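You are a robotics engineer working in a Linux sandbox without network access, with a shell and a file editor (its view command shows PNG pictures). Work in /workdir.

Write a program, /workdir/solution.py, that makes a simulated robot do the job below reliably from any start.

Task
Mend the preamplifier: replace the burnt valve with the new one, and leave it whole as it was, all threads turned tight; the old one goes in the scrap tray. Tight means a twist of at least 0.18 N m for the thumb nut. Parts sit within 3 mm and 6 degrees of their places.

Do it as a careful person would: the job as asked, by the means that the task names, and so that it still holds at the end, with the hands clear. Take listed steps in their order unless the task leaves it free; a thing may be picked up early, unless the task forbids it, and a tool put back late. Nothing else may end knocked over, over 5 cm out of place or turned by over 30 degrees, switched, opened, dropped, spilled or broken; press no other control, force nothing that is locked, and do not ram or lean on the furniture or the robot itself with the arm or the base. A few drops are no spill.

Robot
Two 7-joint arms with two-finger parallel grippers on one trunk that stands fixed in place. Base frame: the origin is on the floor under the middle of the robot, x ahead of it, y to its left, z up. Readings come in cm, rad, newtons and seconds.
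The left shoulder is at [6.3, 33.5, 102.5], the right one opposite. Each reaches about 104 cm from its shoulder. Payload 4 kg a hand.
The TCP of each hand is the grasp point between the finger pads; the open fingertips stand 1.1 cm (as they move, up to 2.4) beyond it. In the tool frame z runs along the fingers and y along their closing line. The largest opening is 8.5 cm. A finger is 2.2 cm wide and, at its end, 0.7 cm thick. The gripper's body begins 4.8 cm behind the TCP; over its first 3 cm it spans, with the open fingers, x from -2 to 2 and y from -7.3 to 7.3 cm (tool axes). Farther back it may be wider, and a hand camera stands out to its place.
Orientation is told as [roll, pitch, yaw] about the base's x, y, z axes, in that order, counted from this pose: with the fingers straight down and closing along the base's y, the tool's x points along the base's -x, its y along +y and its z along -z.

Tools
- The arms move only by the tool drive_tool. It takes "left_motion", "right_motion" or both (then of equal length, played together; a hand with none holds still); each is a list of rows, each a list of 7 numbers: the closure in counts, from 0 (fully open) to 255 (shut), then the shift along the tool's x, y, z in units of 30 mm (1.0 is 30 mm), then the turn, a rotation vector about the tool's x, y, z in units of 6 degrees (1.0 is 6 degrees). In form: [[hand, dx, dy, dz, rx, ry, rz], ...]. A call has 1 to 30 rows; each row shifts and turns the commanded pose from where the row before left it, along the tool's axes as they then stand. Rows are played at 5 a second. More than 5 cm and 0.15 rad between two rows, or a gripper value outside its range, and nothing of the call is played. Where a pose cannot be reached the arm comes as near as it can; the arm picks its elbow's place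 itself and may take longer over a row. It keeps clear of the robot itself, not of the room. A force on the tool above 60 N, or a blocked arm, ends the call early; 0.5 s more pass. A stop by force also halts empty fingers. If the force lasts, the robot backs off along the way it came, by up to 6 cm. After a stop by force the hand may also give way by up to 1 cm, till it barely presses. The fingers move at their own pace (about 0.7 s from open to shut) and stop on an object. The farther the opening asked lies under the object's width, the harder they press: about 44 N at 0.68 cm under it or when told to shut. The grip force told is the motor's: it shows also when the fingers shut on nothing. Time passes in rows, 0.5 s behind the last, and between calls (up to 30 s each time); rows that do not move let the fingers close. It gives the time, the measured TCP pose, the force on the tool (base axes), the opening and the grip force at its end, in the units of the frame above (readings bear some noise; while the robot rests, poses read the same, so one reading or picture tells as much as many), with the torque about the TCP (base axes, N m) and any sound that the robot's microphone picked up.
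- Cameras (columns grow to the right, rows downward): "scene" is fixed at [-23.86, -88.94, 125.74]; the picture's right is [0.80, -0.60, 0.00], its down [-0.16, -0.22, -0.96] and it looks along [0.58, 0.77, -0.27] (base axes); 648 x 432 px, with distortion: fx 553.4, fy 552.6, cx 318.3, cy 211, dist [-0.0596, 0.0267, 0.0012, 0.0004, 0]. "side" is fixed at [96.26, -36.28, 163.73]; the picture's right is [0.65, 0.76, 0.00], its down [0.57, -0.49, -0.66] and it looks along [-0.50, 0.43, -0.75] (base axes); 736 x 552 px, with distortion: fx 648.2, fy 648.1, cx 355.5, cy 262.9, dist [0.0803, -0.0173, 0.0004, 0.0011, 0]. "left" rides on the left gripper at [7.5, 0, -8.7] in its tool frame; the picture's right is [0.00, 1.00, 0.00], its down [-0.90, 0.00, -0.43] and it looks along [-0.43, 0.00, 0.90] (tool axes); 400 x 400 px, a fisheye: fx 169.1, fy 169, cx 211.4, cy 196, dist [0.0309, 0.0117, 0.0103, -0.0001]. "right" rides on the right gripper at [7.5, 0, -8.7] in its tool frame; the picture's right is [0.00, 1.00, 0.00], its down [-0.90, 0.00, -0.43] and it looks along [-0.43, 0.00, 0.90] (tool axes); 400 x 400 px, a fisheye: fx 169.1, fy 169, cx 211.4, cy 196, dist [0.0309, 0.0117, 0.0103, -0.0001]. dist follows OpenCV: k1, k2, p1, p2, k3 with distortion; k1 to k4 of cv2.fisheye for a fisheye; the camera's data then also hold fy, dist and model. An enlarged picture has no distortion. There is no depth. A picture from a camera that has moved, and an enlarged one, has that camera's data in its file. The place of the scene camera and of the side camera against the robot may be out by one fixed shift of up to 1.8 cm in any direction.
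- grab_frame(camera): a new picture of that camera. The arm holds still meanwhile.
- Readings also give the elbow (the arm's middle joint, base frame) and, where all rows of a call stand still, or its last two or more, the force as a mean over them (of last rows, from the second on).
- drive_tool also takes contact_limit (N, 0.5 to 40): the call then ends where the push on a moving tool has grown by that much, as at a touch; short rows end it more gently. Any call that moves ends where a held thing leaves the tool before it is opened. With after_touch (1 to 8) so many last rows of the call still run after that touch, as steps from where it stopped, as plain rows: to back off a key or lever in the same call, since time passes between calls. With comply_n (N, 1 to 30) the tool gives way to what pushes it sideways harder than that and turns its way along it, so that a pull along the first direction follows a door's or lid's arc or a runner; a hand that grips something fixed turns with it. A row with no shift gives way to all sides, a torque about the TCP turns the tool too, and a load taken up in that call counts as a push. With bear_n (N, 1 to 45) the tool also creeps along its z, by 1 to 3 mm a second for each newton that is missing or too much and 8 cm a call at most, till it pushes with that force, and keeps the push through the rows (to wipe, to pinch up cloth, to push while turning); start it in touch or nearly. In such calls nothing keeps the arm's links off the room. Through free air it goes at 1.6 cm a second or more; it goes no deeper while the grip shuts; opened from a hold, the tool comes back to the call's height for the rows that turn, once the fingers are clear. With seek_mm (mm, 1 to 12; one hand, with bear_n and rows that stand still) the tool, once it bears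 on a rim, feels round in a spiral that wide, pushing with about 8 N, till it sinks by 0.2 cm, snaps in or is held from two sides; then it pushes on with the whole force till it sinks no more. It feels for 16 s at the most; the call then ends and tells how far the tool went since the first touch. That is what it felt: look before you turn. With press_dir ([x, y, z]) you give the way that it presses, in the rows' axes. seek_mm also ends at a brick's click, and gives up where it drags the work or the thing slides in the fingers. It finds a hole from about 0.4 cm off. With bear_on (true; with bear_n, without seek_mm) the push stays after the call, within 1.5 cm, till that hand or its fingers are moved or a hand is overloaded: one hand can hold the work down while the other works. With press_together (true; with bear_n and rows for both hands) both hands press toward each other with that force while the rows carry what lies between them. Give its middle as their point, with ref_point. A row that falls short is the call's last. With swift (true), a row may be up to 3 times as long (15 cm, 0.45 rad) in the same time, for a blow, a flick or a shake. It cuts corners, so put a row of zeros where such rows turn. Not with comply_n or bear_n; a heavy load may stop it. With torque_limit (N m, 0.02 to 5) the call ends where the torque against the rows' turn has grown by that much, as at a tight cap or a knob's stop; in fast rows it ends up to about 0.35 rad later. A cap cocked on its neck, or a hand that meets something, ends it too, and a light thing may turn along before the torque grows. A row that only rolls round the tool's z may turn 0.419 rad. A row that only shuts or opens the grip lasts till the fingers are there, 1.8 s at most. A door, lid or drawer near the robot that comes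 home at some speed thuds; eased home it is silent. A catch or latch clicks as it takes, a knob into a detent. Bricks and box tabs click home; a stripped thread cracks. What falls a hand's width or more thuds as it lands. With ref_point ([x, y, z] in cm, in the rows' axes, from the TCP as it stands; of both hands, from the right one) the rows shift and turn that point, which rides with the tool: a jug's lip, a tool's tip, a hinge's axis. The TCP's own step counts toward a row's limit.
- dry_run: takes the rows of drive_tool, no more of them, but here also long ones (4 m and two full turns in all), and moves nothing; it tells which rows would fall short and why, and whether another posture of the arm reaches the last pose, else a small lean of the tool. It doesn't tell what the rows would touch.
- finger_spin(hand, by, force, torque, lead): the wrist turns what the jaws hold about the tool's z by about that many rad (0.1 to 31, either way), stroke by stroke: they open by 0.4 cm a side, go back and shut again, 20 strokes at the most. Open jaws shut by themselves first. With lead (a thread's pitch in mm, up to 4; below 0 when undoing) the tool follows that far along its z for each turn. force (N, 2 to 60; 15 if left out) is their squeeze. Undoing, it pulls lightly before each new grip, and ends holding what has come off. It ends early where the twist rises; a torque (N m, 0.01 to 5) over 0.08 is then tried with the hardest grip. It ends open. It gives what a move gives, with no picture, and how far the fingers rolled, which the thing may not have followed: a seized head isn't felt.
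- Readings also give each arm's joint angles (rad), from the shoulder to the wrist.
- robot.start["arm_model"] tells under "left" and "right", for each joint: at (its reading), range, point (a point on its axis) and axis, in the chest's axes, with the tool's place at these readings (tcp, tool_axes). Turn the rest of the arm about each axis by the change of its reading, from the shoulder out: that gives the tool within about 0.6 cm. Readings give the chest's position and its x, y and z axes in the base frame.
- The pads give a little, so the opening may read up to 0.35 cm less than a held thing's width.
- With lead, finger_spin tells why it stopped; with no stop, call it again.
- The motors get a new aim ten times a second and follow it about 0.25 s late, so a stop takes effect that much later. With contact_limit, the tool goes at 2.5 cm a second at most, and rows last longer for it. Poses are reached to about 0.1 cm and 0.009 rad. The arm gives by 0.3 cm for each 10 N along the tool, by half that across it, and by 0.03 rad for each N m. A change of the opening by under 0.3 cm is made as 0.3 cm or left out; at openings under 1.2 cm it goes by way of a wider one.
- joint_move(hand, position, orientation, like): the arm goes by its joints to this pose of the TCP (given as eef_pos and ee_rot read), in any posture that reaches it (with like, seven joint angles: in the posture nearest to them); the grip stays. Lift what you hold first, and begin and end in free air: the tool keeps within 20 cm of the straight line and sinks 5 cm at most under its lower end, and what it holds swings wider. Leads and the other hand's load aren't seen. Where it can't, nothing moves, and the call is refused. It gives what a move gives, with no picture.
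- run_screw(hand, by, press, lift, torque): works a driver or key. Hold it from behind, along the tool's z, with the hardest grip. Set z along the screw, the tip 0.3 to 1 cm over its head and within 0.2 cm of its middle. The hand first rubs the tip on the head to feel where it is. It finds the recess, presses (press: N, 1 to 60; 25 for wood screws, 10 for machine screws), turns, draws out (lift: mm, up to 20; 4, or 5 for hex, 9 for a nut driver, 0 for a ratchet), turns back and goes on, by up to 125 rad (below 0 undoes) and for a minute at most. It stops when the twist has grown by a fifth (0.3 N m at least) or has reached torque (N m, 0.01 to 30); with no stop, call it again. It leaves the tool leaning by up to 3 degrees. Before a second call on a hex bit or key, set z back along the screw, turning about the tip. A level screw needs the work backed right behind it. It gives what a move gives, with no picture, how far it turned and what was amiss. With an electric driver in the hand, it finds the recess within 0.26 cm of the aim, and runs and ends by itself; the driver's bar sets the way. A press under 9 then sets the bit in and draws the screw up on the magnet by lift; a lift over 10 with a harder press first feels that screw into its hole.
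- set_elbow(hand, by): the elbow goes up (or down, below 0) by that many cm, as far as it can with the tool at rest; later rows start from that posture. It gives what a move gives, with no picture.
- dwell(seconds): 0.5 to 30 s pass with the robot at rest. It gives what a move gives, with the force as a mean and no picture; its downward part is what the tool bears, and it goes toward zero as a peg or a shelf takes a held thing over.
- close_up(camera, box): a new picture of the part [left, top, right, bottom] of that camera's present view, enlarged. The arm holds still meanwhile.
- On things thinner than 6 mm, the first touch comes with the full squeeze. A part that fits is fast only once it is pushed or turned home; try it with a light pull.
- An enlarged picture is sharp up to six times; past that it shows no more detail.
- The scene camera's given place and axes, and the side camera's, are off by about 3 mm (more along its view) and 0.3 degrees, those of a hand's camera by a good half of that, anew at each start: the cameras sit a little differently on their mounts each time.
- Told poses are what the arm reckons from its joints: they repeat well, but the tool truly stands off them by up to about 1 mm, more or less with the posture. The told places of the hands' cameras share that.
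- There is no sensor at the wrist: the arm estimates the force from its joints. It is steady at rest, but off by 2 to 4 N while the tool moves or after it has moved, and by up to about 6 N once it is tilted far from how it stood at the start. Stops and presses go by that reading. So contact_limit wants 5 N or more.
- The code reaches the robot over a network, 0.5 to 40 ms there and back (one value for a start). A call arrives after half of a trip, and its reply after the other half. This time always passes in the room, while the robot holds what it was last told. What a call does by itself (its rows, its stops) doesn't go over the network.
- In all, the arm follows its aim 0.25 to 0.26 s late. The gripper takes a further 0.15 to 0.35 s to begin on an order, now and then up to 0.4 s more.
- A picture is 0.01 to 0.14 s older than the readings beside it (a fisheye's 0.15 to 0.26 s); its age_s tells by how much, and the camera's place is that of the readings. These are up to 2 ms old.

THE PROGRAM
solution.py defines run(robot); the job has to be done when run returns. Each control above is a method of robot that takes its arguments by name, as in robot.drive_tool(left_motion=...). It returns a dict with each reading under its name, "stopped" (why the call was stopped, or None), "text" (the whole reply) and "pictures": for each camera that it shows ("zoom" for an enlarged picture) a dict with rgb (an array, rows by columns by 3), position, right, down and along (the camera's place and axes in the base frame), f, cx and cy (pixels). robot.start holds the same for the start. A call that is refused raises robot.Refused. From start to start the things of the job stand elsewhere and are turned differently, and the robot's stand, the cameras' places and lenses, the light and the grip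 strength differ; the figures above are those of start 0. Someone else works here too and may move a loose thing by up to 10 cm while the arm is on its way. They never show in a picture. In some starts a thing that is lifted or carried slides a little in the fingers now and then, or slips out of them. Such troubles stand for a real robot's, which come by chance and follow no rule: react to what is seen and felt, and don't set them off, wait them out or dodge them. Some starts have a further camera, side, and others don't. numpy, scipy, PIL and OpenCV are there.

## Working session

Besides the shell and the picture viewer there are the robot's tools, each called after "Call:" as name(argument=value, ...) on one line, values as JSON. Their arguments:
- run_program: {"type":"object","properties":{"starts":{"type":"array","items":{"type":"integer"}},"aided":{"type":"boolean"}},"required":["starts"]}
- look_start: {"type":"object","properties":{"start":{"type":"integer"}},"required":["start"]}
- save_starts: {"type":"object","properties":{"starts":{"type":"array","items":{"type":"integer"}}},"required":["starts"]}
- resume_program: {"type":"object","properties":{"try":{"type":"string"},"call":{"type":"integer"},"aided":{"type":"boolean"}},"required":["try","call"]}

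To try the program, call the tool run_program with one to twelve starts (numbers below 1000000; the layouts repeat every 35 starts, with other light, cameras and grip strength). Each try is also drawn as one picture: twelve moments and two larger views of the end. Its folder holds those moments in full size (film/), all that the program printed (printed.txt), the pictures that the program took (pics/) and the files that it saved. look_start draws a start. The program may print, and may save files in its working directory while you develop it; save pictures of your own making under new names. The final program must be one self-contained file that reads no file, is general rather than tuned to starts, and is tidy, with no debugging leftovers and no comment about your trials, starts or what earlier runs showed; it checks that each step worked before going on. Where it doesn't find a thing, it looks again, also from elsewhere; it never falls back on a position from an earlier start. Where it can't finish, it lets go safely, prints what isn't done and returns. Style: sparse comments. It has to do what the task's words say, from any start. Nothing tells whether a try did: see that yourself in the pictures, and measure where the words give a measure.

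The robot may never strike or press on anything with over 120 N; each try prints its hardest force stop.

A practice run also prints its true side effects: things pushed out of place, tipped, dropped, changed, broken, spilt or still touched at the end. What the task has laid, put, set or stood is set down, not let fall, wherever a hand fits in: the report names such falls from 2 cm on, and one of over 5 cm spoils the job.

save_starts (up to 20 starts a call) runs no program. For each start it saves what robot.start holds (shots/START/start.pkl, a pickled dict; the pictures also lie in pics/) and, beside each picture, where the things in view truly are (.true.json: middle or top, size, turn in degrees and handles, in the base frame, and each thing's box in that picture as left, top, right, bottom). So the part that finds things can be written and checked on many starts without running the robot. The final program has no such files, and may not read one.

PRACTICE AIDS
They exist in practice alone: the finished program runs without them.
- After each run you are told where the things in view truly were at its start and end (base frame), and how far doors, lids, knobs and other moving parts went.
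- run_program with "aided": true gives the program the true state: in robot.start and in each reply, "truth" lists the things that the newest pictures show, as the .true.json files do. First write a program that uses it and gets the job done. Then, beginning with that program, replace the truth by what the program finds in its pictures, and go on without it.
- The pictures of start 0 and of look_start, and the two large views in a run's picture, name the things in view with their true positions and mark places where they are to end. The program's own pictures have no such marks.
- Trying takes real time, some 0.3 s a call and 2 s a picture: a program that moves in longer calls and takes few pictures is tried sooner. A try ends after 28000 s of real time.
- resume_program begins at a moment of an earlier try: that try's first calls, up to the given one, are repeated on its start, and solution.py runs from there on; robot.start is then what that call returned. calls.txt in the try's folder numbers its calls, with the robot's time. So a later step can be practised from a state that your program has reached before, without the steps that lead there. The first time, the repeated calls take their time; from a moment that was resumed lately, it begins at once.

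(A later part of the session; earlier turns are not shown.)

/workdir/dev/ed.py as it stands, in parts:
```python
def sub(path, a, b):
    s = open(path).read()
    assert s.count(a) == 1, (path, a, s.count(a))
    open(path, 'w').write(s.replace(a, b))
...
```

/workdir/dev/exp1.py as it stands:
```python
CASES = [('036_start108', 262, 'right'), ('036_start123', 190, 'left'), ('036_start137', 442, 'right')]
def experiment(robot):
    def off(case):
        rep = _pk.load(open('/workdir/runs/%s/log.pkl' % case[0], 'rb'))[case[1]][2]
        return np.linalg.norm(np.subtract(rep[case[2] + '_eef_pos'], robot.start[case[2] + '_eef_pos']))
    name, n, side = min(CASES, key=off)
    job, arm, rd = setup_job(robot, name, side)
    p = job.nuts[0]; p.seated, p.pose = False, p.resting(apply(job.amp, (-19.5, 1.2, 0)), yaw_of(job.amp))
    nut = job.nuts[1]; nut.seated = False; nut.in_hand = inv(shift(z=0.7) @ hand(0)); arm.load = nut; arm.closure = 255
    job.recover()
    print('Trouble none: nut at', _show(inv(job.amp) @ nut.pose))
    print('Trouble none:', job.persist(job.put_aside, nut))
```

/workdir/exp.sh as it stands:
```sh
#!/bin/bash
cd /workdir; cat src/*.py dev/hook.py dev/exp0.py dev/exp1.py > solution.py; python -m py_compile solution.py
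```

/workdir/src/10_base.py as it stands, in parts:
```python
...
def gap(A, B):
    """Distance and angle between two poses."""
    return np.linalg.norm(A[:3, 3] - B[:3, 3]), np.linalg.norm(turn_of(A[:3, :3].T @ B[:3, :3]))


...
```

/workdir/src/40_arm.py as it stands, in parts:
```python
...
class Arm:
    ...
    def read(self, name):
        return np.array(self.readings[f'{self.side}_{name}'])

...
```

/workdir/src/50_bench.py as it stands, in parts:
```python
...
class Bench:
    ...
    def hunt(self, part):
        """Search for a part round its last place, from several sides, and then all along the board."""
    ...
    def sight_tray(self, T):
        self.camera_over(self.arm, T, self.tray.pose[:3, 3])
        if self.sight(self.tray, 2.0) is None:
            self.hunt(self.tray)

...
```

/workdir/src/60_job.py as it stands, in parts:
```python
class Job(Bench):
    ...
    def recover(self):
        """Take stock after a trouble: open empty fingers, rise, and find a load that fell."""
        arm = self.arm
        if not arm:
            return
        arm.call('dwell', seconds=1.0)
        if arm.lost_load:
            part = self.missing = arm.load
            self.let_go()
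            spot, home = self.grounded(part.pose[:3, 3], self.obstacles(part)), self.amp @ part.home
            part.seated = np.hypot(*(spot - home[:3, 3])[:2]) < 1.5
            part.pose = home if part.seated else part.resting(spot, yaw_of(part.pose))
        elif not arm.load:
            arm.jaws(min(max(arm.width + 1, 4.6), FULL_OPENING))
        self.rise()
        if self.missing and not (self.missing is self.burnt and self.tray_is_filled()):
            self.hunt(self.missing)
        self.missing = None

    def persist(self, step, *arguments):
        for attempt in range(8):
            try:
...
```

View /workdir/runs/037_start108/film.png

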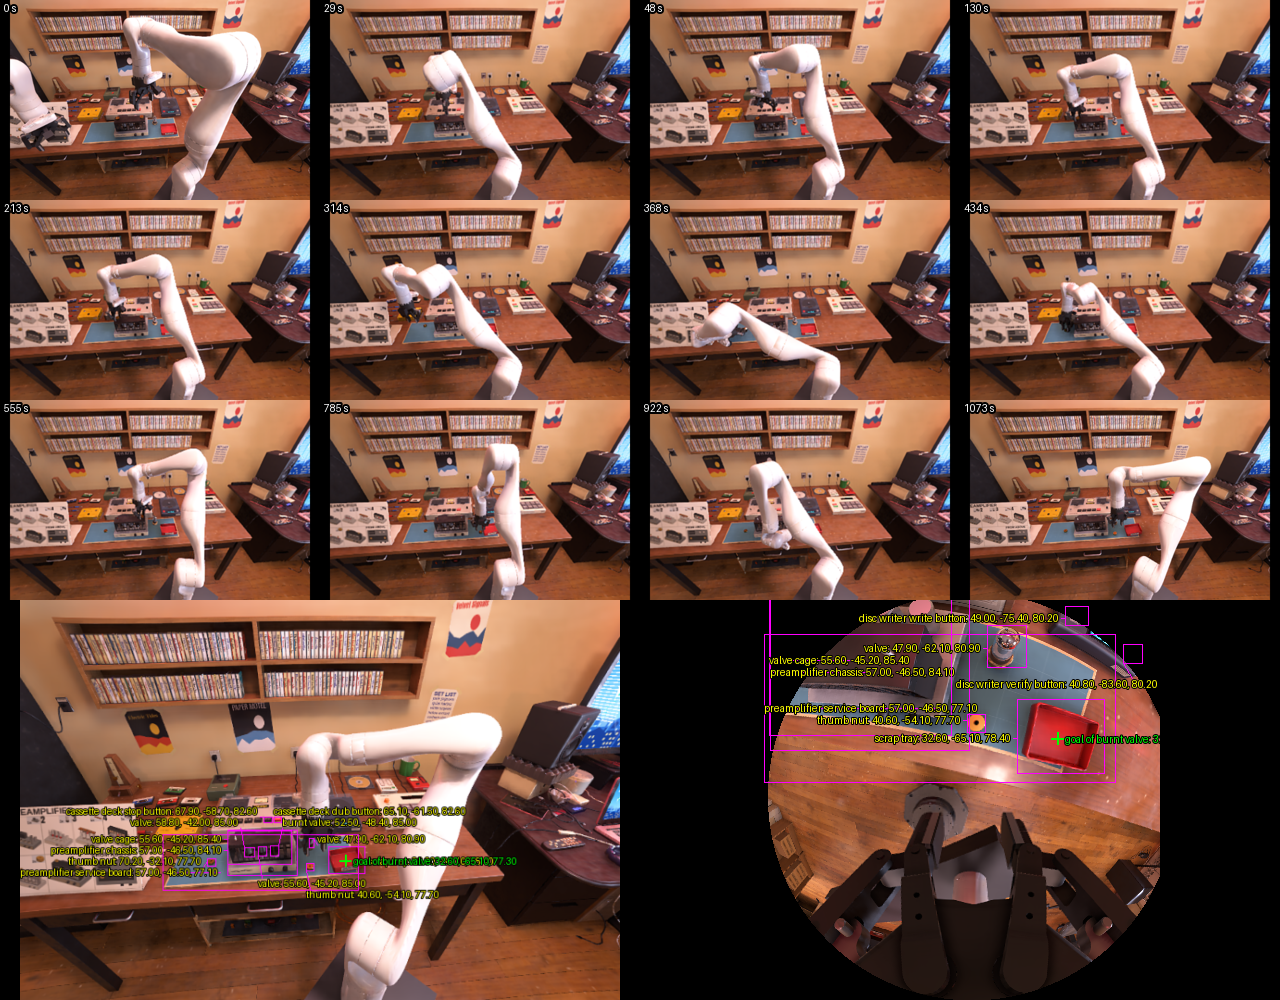

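```bash
cd /workdir && ls runs/037_start108/pics | head -80 | tr '\n' ' '; cat src/40_arm.py; cat dev/exp0.py
```

```text
296_zoom.json 296_zoom.png 297_zoom.json 297_zoom.png 301_right.json 301_right.png 305_zoom.json 305_zoom.png 306_zoom.json 306_zoom.png 311_zoom.json 311_zoom.png 315_zoom.json 315_zoom.png 332_zoom.json 332_zoom.png 333_zoom.json 333_zoom.png 337_right.json 337_right.png 341_zoom.json 341_zoom.png 342_zoom.json 342_zoom.png 347_zoom.json 347_zoom.png 354_zoom.json 354_zoom.png 364_zoom.json 364_zoom.png 369_zoom.json 369_zoom.png 380_zoom.json 380_zoom.png 386_zoom.json 386_zoom.png 399_zoom.json 399_zoom.png 407_right.json 407_right.png 410_zoom.json 410_zoom.png 411_zoom.json 411_zoom.png 416_zoom.json 416_zoom.png 421_zoom.json 421_zoom.png 434_zoom.json 434_zoom.png 439_zoom.json 439_zoom.png 453_right.json 453_right.png 457_zoom.json 457_zoom.png 458_zoom.json 458_zoom.png 463_zoom.json 463_zoom.png 468_zoom.json 468_zoom.png 484_zoom.json 484_zoom.png 488_zoom.json 488_zoom.png 499_right.json 499_right.png 503_zoom.json 503_zoom.png 504_zoom.json 504_zoom.png 508_zoom.json 508_zoom.png 514_zoom.json 514_zoom.png 529_zoom.json 529_zoom.png 533_zoom.json 533_zoom.png 

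def finger_length(width):
    return np.sqrt(5.7 ** 2 - (width / 2 - 0.63) ** 2) - 3.33


def hand_blocks(width):
    """Corners of the pads, the links and the palm in the tool's frame."""
    inner, tip = width / 2, finger_length(width)
    pad = block((-1.15, 1.15), (inner, inner + 0.8), (tip - 3.8, tip))
    link = np.vstack([block((-1.4, 1.4), (inner + 0.6, inner + 1.6), [tip - 2.0]),
                      block((-2.0, 2.0), (min(inner, 1.3), inner + 3.3), [-4.8])])[[0, 4, 1, 5, 2, 6, 3, 7]]
    return [pad, link, pad * (1, -1, 1), link * (1, -1, 1), block((-3.8, 2.0), (-6, 6), (-8, -5.3))]


@functools.cache
def hand_points(width):
    """Points all over the hand, with its camera, its rear box and the wrist."""
    blocks = hand_blocks(width)[:4] + [block((-6.2, 9.3), (-2, 2), (-12, -7.2)), block((4, 8.5), (-4.7, 4.7), (-17, -13.5)),
                                       block((-1.8, 1.8), (-6.4, 6.4), (-8, -5.3))]
    blocks += [block((-r, r), (-r, r), (z - 4, z)) for r, z in ((4.2, -8), (4.8, -14), (5.4, -20), (6, -26))]
    mixes = [np.column_stack([1 - t, t]) for t in (np.linspace(0, 1, n) for n in (9, 4, 3))]
    return np.vstack([np.einsum('ia,jb,kc,abcd->ijkd', *mixes, b.reshape(2, 2, 2, 3)).reshape(-1, 3) for b in blocks])


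class Arm:
    def __init__(self, robot, readings, side):
        self.robot, self.readings, self.side = robot, readings, side
        chest = pose(readings['chest position'], np.transpose(readings['chest axes']))
        model = readings['arm_model'][side]
        self.shoulder = apply(chest, model['point'][1])
        self.signs = np.resize([-np.sign(model['axis'][0][2]), 1], 7)
        self.closure, self.load, self.error, self.calibrated, self.still = 0, None, np.zeros(6), False, True
        self.lens = readings['pictures'][side]
        self.mount = inv(self.pose) @ pose(self.lens['position'], np.transpose([self.lens[k] for k in CAMERA_AXES]))

    def read(self, name):
        return np.array(self.readings[f'{self.side}_{name}'])

    @property
    def pose(self):
        return pose(self.read('eef_pos'), Rotation.from_euler('xyz', self.read('ee_rot')).as_matrix() @ DOWN)

    @property
    def width(self):
        return float(self.read('gripper_width'))

    @property
    def lost_load(self):
        return self.load is not None and self.width < 0.3

    def call(self, control, **arguments):
        if 'camera' in arguments and not self.still:
            self.call('dwell', seconds=0.5)
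        self.still = control == 'dwell' or 'camera' in arguments
        try:
            reply = getattr(self.robot, control)(**arguments)
        except self.robot.Refused as refusal:
            raise Trouble(f'{control} was refused: {refusal}') from None
        self.readings.update(reply)
        return reply

    def posture(self, T):
        """The wrist's distance from the shoulder and the joint angles, with the elbow up and all roll in the last joint."""
        way = apply(T, (0, 0, -HAND_LENGTH)) - self.shoulder
        reach, azimuth = np.linalg.norm(way), np.arctan2(way[1], way[0])
        cosine = (UPPER_ARM ** 2 + reach ** 2 - FOREARM ** 2) / (2 * UPPER_ARM * reach)
        slant = np.arccos(way[2] / reach) - np.arccos(np.clip(cosine, -1, 1))
        droop = np.pi / 2 - np.arctan2(way[2] - UPPER_ARM * np.cos(slant), np.hypot(*way[:2]) - UPPER_ARM * np.sin(slant))
        droop %= 2 * np.pi
        wrist = pitched(-droop) @ yawed(-azimuth) @ T
        roll = yaw_of(wrist @ yawed(np.pi))
        return reach, self.signs * (-azimuth, slant, 0, droop - slant, 0, np.arccos(np.clip(wrist[2, 2], -1, 1)), roll)

    def strain(self, T):
        reach, q = self.posture(T)
        if reach > 73.0 or abs(q[6]) > 2.7 or q[5] > 1.95 or q[3] > 2.45:
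            return np.inf
        return 0.15 * max(reach - 68, 0) ** 2 + max(abs(q[6]) - 1.6, 0) + 10 * max(0.3 - q[1], 0)

    def within_reach(self, T, reach=69.0):
        way = apply(T, (0, 0, -HAND_LENGTH)) - self.shoulder
        excess = 1 - np.sqrt(max(reach ** 2 - way[2] ** 2, 0)) / np.hypot(*way[:2])
        return shift(*(-max(excess, 0) * way[:2])) @ T

    def outward(self, point):
        way = point - self.shoulder
        return np.arctan2(way[1], way[0])

    def rows(self, T, step):
        """Rows of a straight move that rolls the last joint the way it can go."""
        here = self.pose
        D = here[:3, :3].T @ T[:3, :3]
        roll = yaw_of(D)
        if abs(roll) > 0.3:
            needed = self.signs[6] * (self.posture(T)[1][6] - self.read('joint angles')[4::2].sum())
            roll += 2 * np.pi * round((needed - roll) / (2 * np.pi))
        swing, way = turn_of(D @ turn(-UP * roll)), (T - here)[:3, 3]
        n = int(max(1, np.ceil(np.linalg.norm(way) / step), np.ceil((abs(roll) + np.linalg.norm(swing)) / 0.14)))
        axes = [here[:3, :3] @ turn(swing * i / n) @ turn(UP * roll * i / n) for i in range(n + 1)]
        return [[*(way @ a / n / 3), *np.degrees(turn_of(a.T @ b)) / 6] for a, b in zip(axes, axes[1:])]

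    def drive(self, rows, **options):
        rows = [[self.closure, *map(float, row)] for row in rows]
        for first in range(0, len(rows), 30):
            reply = self.call('drive_tool', **{f'{self.side}_motion': rows[first:first + 30]}, **options)
            if self.lost_load:
                raise Trouble(f'the {self.load.name} left the fingers')
            if reply['stopped']:
                break
        return reply

    def at(self, T, distance=0.4, angle=0.04):
        return all(np.less(gap(self.pose, T), (distance, angle)))

    def go(self, T, step=None):
        for _ in range(2):
            if not self.at(T, 0.03, 0.003):
                stopped = self.drive(self.rows(T, step or (2.0 if self.load else 3.5)))['stopped']
                if stopped:
                    raise Trouble(stopped)
            if self.at(T):
                return
        raise Trouble(f'the {self.side} hand falls short')

    def settle(self, T):
        """Work the play out of the last millimetre."""
        for _ in range(3):
            if self.at(T, 0.05, 0.006):
                break
            self.drive([0.6 * np.array(row) for row in self.rows(T, 1.0)])

    def feel(self, T, step=0.2, limit=6.0):
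        """Move toward T; tells whether a touch ended the move."""
        return bool(self.drive(self.rows(T, step), contact_limit=limit)['stopped'])

    def ease(self, T):
        """Go to T where something might be in the way."""
        for _ in range(3):
            before = self.pose
            if not self.feel(T, 0.5, 8.0) or self.at(T, 0.15):
                return self.go(T)
            if self.at(before):
                break
        raise Trouble(f'something is in the way of the {self.side} hand')

    def press(self, force, **options):
        return self.drive([[0] * 6] * 10, bear_n=force, press_dir=(-UP @ self.pose[:3, :3]).tolist(), **options)

    def swing(self, T):
        """Go to T by the joints, into the plain posture."""
        self.call('joint_move', hand=self.side, position=T[:3, 3].tolist(), like=self.posture(T)[1].tolist(),
                  orientation=Rotation.from_matrix(T[:3, :3] @ DOWN).as_euler('xyz').tolist())

    def jaws(self, width):
        self.closure = int(np.clip(255 * (1 - width / FULL_OPENING), 0, 255))
        self.drive([[0] * 6])

    def view(self, picture, of_load=False):
        blocks = hand_blocks(self.width)
        if self.load and not of_load:
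            blocks.append(apply(self.load.in_hand, self.load.corners))
        return View(picture, self.error, [apply(self.pose, corners) for corners in blocks])

    def look(self, camera=None):
        picture = self.call('grab_frame', camera=camera or self.side)['pictures'][camera or self.side]
        return View(picture) if camera else self.view(picture)

    def close_up(self, outline, T, margin=1.0, of_load=False):
        """An enlarged picture of an outline at T, with a margin in cm."""
        camera = self.pose @ self.mount
        whole = View({**self.lens, 'position': camera[:3, 3], **dict(zip(CAMERA_AXES, camera[:3, :3].T))})
        points = apply(T, outline(apply(inv(T), whole.eye))[:, 0])
        pixels = whole.project(points[:, None] + apply(pose(R=T[:3, :3]), margin * block((-1, 1), (-1, 1), [0])))
        size = self.lens['rgb'].shape[0]
        low, high = np.clip([pixels.min((0, 1)), pixels.max((0, 1))], 0, size)
        half = np.clip((high - low).max() / 2, size / 12, 0.38 * size)
        middle = np.clip((low + high) / 2, half, size - half)
        box = np.round([*(middle - half), *(middle + half)]).astype(int).tolist()
        return self.view(self.call('close_up', camera=self.side, box=box)['pictures']['zoom'], of_load)

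import pickle, re
def setup_job(robot, name, side):
    """A Job in the state of an earlier try, as far as its calibration goes."""
    class R: pass
    st = _unpack(pickle.load(open('/workdir/runs/%s/log.pkl' % name, 'rb'))[0][2])
    now = robot.start; rec = _Rec(robot); rec.start = st
    job = Job(rec); rd = job.arms[0].readings; rd.update({k: v for k, v in now.items() if k != 'pictures'})
    for l in open('/workdir/runs/%s/log.txt' % name):
        if l.startswith('  CAL'):
            x = [float(v) for v in re.findall(r'-?\d+\.\d*(?:e-?\d+)?', l)]
            arm = job.arms[l.split()[1] == 'right']; arm.error, arm.calibrated = np.array(x[:6]), True
            job.place_amplifier(shift(*x[6:9]) @ yawed(np.radians(x[9])))
    job.board = job.amp
    job.new.pose, job.tray.pose = job.board @ shift(17.5, 6.4, 7.9), job.board @ shift(27.2, -1.6, 3.0)
    job.arm = job.arms[side == 'right']
    return job, job.arm, rd
def finish():
    _pk.dump(_log, open('log.pkl', 'wb')); _pk.dump(_sheet, open('fits.pkl', 'wb'))
def run(robot):
    try: experiment(robot)
    except Exception: print(_tb.format_exc())
    finish()
```

```bash
cd /workdir/runs/037_start108/pics && python -c "
from PIL import Image
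names=['301_right','337_right','341_zoom','347_zoom','354_zoom','369_zoom','386_zoom','407_right']
W=Image.new('RGB',(1600,800))
for i,n in enumerate(names):
    W.paste(Image.open(n+'.png').convert('RGB').resize((400,400)),((i%4)*400,(i//4)*400))
W.save('/workdir/dev/v.png')
"; grep -n "" ../calls.txt | sed -n 325,392p | cut -c1-110
```

```text
325:325 787.7 s drive_tool
326:326 788.8 s drive_tool
327:327 790.4 s dwell
328:328 791.7 s drive_tool
329:329 793.2 s drive_tool
330:330 797.0 s drive_tool
331:331 797.7 s drive_tool
332:332 798.9 s drive_tool
333:333 799.9 s dwell
334:334 799.9 s close_up
335:335 801.2 s drive_tool
336:336 807.1 s drive_tool
337:337 807.9 s drive_tool
338:338 808.9 s dwell
339:339 808.9 s close_up
340:340 809.8 s drive_tool
341:341 811.0 s drive_tool
342:342 812.6 s dwell
343:343 813.7 s drive_tool
344:344 815.1 s drive_tool
345:345 818.1 s drive_tool
346:346 819.5 s drive_tool
347:347 820.2 s drive_tool
348:348 821.4 s drive_tool
349:349 822.4 s dwell
350:350 822.4 s close_up
351:351 823.7 s drive_tool
352:352 829.6 s drive_tool
353:353 830.3 s drive_tool
354:354 831.4 s dwell
355:355 831.4 s close_up
356:356 832.3 s drive_tool
357:357 833.8 s drive_tool
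358:358 834.5 s drive_tool
359:359 836.6 s drive_tool
360:360 837.4 s drive_tool
361:361 838.1 s drive_tool
362:362 839.9 s drive_tool
363:363 842.1 s drive_tool
364:364 844.0 s drive_tool
365:365 847.5 s drive_tool
366:366 848.2 s drive_tool
367:367 849.3 s dwell
368:368 849.3 s close_up
369:369 856.9 s drive_tool
370:370 858.4 s dwell
371:371 859.8 s drive_tool
372:372 861.5 s drive_tool
373:373 864.0 s drive_tool
374:374 864.7 s drive_tool
375:375 865.8 s dwell
376:376 865.9 s grab_frame
377:377 866.6 s drive_tool
378:378 867.7 s dwell
379:379 867.7 s close_up
380:380 869.0 s close_up
381:381 875.5 s drive_tool
382:382 876.2 s drive_tool
383:383 877.3 s dwell
384:384 877.3 s close_up
385:385 880.9 s drive_tool
386:386 886.9 s drive_tool
387:387 887.6 s drive_tool
388:388 888.6 s dwell
389:389 888.7 s close_up
390:390 889.5 s drive_tool
391:391 890.8 s drive_tool
392:392 891.6 s drive_tool
```

View /workdir/dev/v.png

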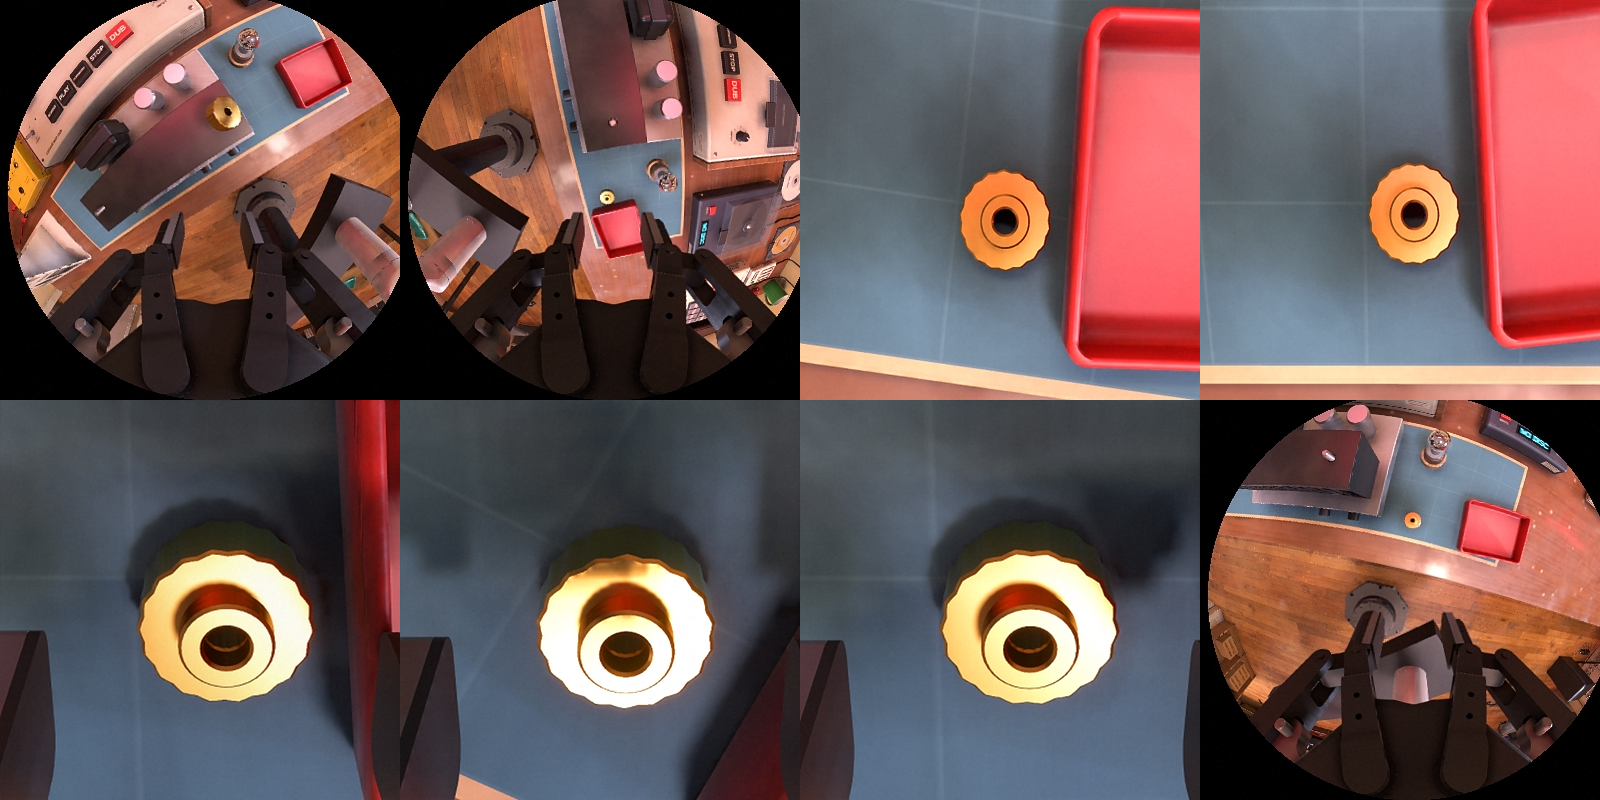

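```bash
cd /workdir && python - <<'EOF'
exec(open('dev/ed.py').read())
sub(J, """            self.hunt(self.missing)
        self.missing = None
""", """            self.hunt(self.missing)
            if gap(self.missing.pose, self.tray.pose)[0] < 11:
                self.sight_tray(self.arm.pose)
        self.missing = None
""")
EOF
./exp.sh; cat dev/ed.py | head -20
```

```text
def sub(path, a, b):
    s = open(path).read()
    assert s.count(a) == 1, (path, a, s.count(a))
    open(path, 'w').write(s.replace(a, b))
def between(path, a, b, new):
    s = open(path).read()
    assert s.count(a) == 1, (path, a, s.count(a))
    i = s.index(a); j = s.index(b, i) if b else len(s)
    open(path, 'w').write(s[:i] + new + s[j:])
B, J, A, S, F, V, Z, D = ['/workdir/src/%s.py' % n for n in '50_bench 60_job 40_arm 30_shapes 35_fit 20_view 10_base 45_board'.split()]
```

Call:
resume_program(try="036_start123", call=191, aided=true)

```text
start 123: the program ran to its end; ended at 822 s after 149 calls; force stops 0; side effects: none; picture: runs/038_start123/film.png
truly, at the start (base frame, cm): preamplifier chassis middle [70.2, 15.1, 84.1], turned -91.0 degrees; valve cage middle [68.3, 15.1, 85.4], turned -91.0 degrees; valve middle [68.3, 19.6, 85.0], turned -91.0 degrees; valve middle [68.3, 15.1, 85.0], turned -91.0 degrees; valve middle [74.4, -2.5, 80.9], turned -91.0 degrees; thumb nut middle [68.4, 23.3, 90.6], turned -91.0 degrees; thumb nut middle [68.1, 6.9, 90.6], turned -91.0 degrees; burnt valve middle [68.2, 10.6, 85.0], turned -91.0 degrees; scrap tray top [66.3, -12.1, 77.3], turned -91.0 degrees; scrap tray middle [66.3, -12.1, 78.4], turned -91.0 degrees
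truly, at the end (base frame, cm): preamplifier chassis middle [70.2, 15.1, 84.1], turned -91.0 degrees; valve cage middle [68.3, 15.1, 85.4], turned -91.0 degrees; valve middle [68.3, 19.6, 85.0], turned -91.0 degrees; valve middle [68.3, 15.1, 85.0], turned -91.0 degrees; valve middle [74.4, -2.5, 80.9], turned -91.0 degrees; thumb nut middle [69.9, 34.5, 77.7], turned -31.0 degrees; thumb nut middle [63.5, -1.7, 77.7], turned -68.0 degrees; burnt valve middle [68.2, 10.6, 85.0], turned -91.0 degrees; scrap tray top [66.3, -12.0, 77.3], turned -91.0 degrees; scrap tray middle [66.3, -12.0, 78.4], turned -91.0 degrees; preamplifier service board middle [70.2, 15.1, 77.1], turned -91.0 degrees; disc writer write button middle [88.0, -8.7, 80.2], slid to -0.0 (shut 0.0, open 0.2); disc writer verify button middle [88.0, -20.3, 80.2], slid to -0.0 (shut 0.0, open 0.2); cassette deck input knob middle [91.0, 5.5, 83.1], turned to 162.0 degrees (shut 0.0, open 270.0); cassette deck dub button middle [89.5, 12.5, 82.6], slid to -0.0 (shut 0.0, open 0.2); cassette deck stop button middle [89.5, 16.5, 82.6], slid to -0.0 (shut 0.0, open 0.2)
truly, parts that move: cassette deck stop button slides from 0 (shut) to 2 (open) mm: -0 at the start, -0 to -0 on the way, -0 at the end; cassette deck forward button slides from 0 (shut) to 2 (open) mm: -0 at the start, -0 to -0 on the way, -0 at the end; cassette deck dub button slides from 0 (shut) to 2 (open) mm: -0 at the start, -0 to -0 on the way, -0 at the end; cassette deck play button slides from 0 (shut) to 2 (open) mm: -0 at the start, -0 to -0 on the way, -0 at the end; cassette deck rewind button slides from 0 (shut) to 2 (open) mm: -0 at the start, -0 to -0 on the way, -0 at the end; cassette deck input knob turns from 0 (shut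) to 270 (open) degrees: 162 at the start, 162 to 162 on the way, 162 at the end; disc writer write button slides from 0 (shut) to 2 (open) mm: -0 at the start, -0 to -0 on the way, -0 at the end; cassette deck power switch turns from 0 (shut) to 50 (open) degrees: 0 at the start, 0 to 0 on the way, 0 at the end
Trouble none: nut at [14.36, -8.35, -0.44] y98.11 t-2.7,32.3
Trouble none: True
```

Call:
resume_program(try="036_start137", call=443, aided=true)

```text
start 137: the program ran to its end; ended at 1344 s after 220 calls; force stops 0; side effects: none; picture: runs/039_start137/film.png
truly, at the start (base frame, cm): preamplifier chassis middle [42.2, 11.0, 84.1], turned -90.0 degrees; valve cage middle [40.3, 11.0, 85.4], turned -90.0 degrees; valve middle [40.4, 15.5, 85.0], turned -90.0 degrees; valve middle [40.3, 11.0, 85.0], turned -90.0 degrees; valve middle [46.6, -6.6, 80.9], turned -90.0 degrees; thumb nut middle [40.4, 19.2, 90.6], turned -90.0 degrees; thumb nut middle [40.3, 2.8, 90.6], turned -90.0 degrees; burnt valve middle [40.3, 6.5, 85.0], turned -90.0 degrees; scrap tray top [38.5, -16.2, 77.3], turned -90.0 degrees; cassette deck input knob middle [61.0, 0.5, 83.1], turned to 162.0 degrees (shut 0.0, open 270.0); disc writer write button middle [58.0, -13.7, 80.2], slid to -0.0 (shut 0.0, open 0.2); scrap tray middle [38.5, -16.2, 78.4], turned -90.0 degrees; cassette deck dub button middle [59.5, 7.5, 82.6], slid to -0.0 (shut 0.0, open 0.2); disc writer verify button middle [58.0, -25.3, 80.2], slid to -0.0 (shut 0.0, open 0.2); cassette deck stop button middle [59.5, 11.5, 82.6], slid to -0.0 (shut 0.0, open 0.2); disc writer lid middle [68.2, -19.5, 82.0], turned to -0.0 degrees (shut 0.0, open 100.0)
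truly, at the end (base frame, cm): preamplifier chassis middle [42.2, 10.9, 84.1], turned -90.0 degrees; valve cage middle [40.4, 11.1, 85.4], turned -91.0 degrees; valve middle [40.4, 15.5, 85.0], turned -90.0 degrees; valve middle [40.3, 11.0, 85.0], turned -90.0 degrees; valve middle [46.6, -6.6, 80.9], turned -90.0 degrees; thumb nut middle [41.9, 30.6, 77.7], turned -125.0 degrees; thumb nut middle [35.7, -5.6, 77.7], turned 158.0 degrees; burnt valve middle [40.3, 6.5, 85.0], turned -90.0 degrees; scrap tray top [38.6, -16.2, 77.3], turned -90.0 degrees; scrap tray middle [38.6, -16.2, 78.4], turned -90.0 degrees; preamplifier service board middle [42.2, 10.9, 77.1], turned -90.0 degrees; disc writer write button middle [58.0, -13.7, 80.2], slid to -0.0 (shut 0.0, open 0.2); cassette deck input knob middle [61.0, 0.5, 83.1], turned to 162.0 degrees (shut 0.0, open 270.0); disc writer verify button middle [58.0, -25.3, 80.2], slid to -0.0 (shut 0.0, open 0.2); cassette deck power switch middle [60.9, 31.0, 83.5], turned to 0.0 degrees (shut 0.0, open 50.0); cassette deck dub button middle [59.5, 7.5, 82.6], slid to -0.0 (shut 0.0, open 0.2)
truly, parts that move: cassette deck input knob turns from 0 (shut) to 270 (open) degrees: 162 at the start, 162 to 162 on the way, 162 at the end; disc writer write button slides from 0 (shut) to 2 (open) mm: -0 at the start, -0 to -0 on the way, -0 at the end; cassette deck dub button slides from 0 (shut) to 2 (open) mm: -0 at the start, -0 to -0 on the way, -0 at the end; disc writer verify button slides from 0 (shut) to 2 (open) mm: -0 at the start, -0 to -0 on the way, -0 at the end; cassette deck stop button slides from 0 (shut) to 2 (open) mm: -0 at the start, -0 to -0 on the way, -0 at the end; disc writer lid turns from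 0 (shut) to 100 (open) degrees: -0 at the start, -0 to -0 on the way, -0 at the end; cassette deck power switch turns from 0 (shut) to 50 (open) degrees: 0 at the start, 0 to 0 on the way, 0 at the end; drum sampler erase button slides from 0 (shut) to 2 (open) mm: -0 at the start, -0 to -0 on the way, -0 at the end
Trouble none: nut at [24.69, -9.28, 0.47] y40.66 t34.7,2.7
Trouble: the left hand falls short.
Trouble none: True
```

```bash
cd /workdir && grep -n -B14 -A6 "falls short" runs/039_start137/log.txt | cut -c1-230; cat build.sh
```

```text
36-   #38 l drive n8  p[30.84, -13.63, 97.42] w1.15 F[-0.8, -0.7, -1.3] q[0.9, 0.6, -0.2, 1.3, 0.1, 1.3, -1.3]
37-   #39 l drive n15  p[35.78, -7.06, 96.78] w1.12 F[-2.5, -1.0, 0.3] q[0.8, 0.8, -0.5, 1.0, 0.5, 1.8, 0.3]
38-   #40 l drive n1  p[35.61, -7.0, 96.83] w1.12 F[-0.8, -0.5, -0.6] q[0.8, 0.8, -0.5, 1.0, 0.5, 1.8, 0.3]
39-  fit #42 sight_load [35.09, -6.08, 94.73] y-150.89 t-34.3,-19.1 share [0.2, 0.29, 0.27] moved [0.0, -0.0, -0.02] y-0.00 t-0.2,0.0 | thumb nut err[-0.61, -0.48, -1.27] tilt84
40-   #43 l drive n30 {'contact_limit': 8.0} p[35.7, -6.95, 82.15] w1.12 F[-0.2, -0.6, 0.9] q[0.8, 1.0, -0.5, 1.2, 0.5, 1.5, 0.2]
41-   #44 l drive n1  p[35.71, -7.05, 82.26] w1.12 F[-0.2, 0.4, -0.5] q[0.8, 1.0, -0.5, 1.2, 0.5, 1.5, 0.2]
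42-  fit #46 sight_load [35.16, -6.17, 80.18] y-150.04 t-33.8,-18.4 share [0.27, 0.25, 0.19] moved [0.0, -0.02, -0.04] y0.00 t1.3,-0.0 | thumb nut err[-0.64, -0.57, -1.22] tilt83
43-   #47 l drive n1  p[35.58, -7.03, 82.25] w1.12 F[-0.3, -0.2, -1.1] q[0.8, 1.0, -0.5, 1.2, 0.5, 1.5, 0.2]
44-   #48 l drive n1  p[35.66, -7.05, 82.23] w1.12 F[-0.7, -0.3, -0.8] q[0.8, 1.0, -0.5, 1.2, 0.5, 1.5, 0.2]
45-   #49 l drive n12 {'contact_limit': 6.0} p[35.66, -7.02, 81.0] w1.12 F[-0.1, -0.4, 1.5] q[0.8, 1.0, -0.5, 1.2, 0.5, 1.4, 0.2] stopped=stopped in row 10 (left hand): the force on the tool changed by as much as was asked; the co
46-   #50 l drive n1  p[35.65, -7.02, 81.0] w4.45 F[-0.3, -0.5, 0.8] q[0.8, 1.0, -0.5, 1.2, 0.5, 1.4, 0.2]
47-   #51 l drive n5  p[35.64, -7.04, 95.75] w4.45 F[-1.1, -1.4, -1.4] q[0.8, 0.8, -0.5, 1.0, 0.5, 1.8, 0.3]
48-   #52 l drive n6  p[33.53, -3.36, 112.11] w4.45 F[-0.8, -2.2, -0.9] q[1.2, 0.6, 0.4, 0.8, 0.0, 2.0, 0.7]
49-   #53 l drive n1  p[33.41, -3.33, 112.51] w4.45 F[-1.4, -1.9, 0.3] q[1.2, 0.6, 0.3, 0.8, 0.0, 2.1, 0.7]
50:Trouble: the left hand falls short.
51-   #55 l drive n1  p[33.43, -3.32, 112.51] w5.44 F[-1.3, -1.9, 0.3] q[1.2, 0.6, 0.3, 0.8, 0.0, 2.1, 0.7]
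52-   #56 l drive n19  p[32.18, -7.77, 95.77] w5.44 F[-2.2, -0.7, 0.5] q[1.8, 0.6, 0.9, 1.5, -0.1, 1.1, -1.5]
53-   #57 l drive n1  p[32.04, -7.83, 95.61] w5.44 F[-1.0, -1.5, 0.8] q[1.8, 0.6, 0.9, 1.5, -0.1, 1.1, -1.5]
54-   #58 l drive n1  p[32.04, -7.83, 95.61] w4.45 F[-1.2, -1.3, 0.9] q[1.8, 0.6, 0.9, 1.5, -0.1, 1.1, -1.5]
55-  fit #60 sight:locate [35.05, -6.24, 78.53] y-173.47 t0.0,0.0 share [0.55, 0.43, 0.41] moved [0.12, 0.07, -0.09] y-22.97 t-0.0,-0.0 | thumb nut err[-0.55, -0.14, -1.27] tilt90
56-   #61 l drive n1  p[32.05, -7.82, 95.73] w4.45 F[-0.9, -1.7, 0.2] q[1.8, 0.6, 0.9, 1.5, -0.1, 1.1, -1.5]
#!/bin/bash
# build.sh            -> dev build;  build.sh final -> clean build;  build.sh RUN CALL -> dev build that replays a log
cd /workdir
if [ "$1" = final ]; then cat src/*.py > solution.py
else cat src/*.py dev/hook.py > solution.py
  [ -n "$2" ] && sed -i "s#^_REPLAY = None#_REPLAY = ('/workdir/runs/$1/log.pkl', $2)#" solution.py
  [ -n "$LIMIT" ] && sed -i "s#^_LIMIT = 9e99#_LIMIT = $(( $(date +%s) + 60 * $LIMIT ))#" solution.py
  [ -n "$FAULTS" ] && sed -i "s#^_FAULTS = {}#_FAULTS = $FAULTS#" solution.py
fi
python -m py_compile solution.py && wc -l solution.py
```

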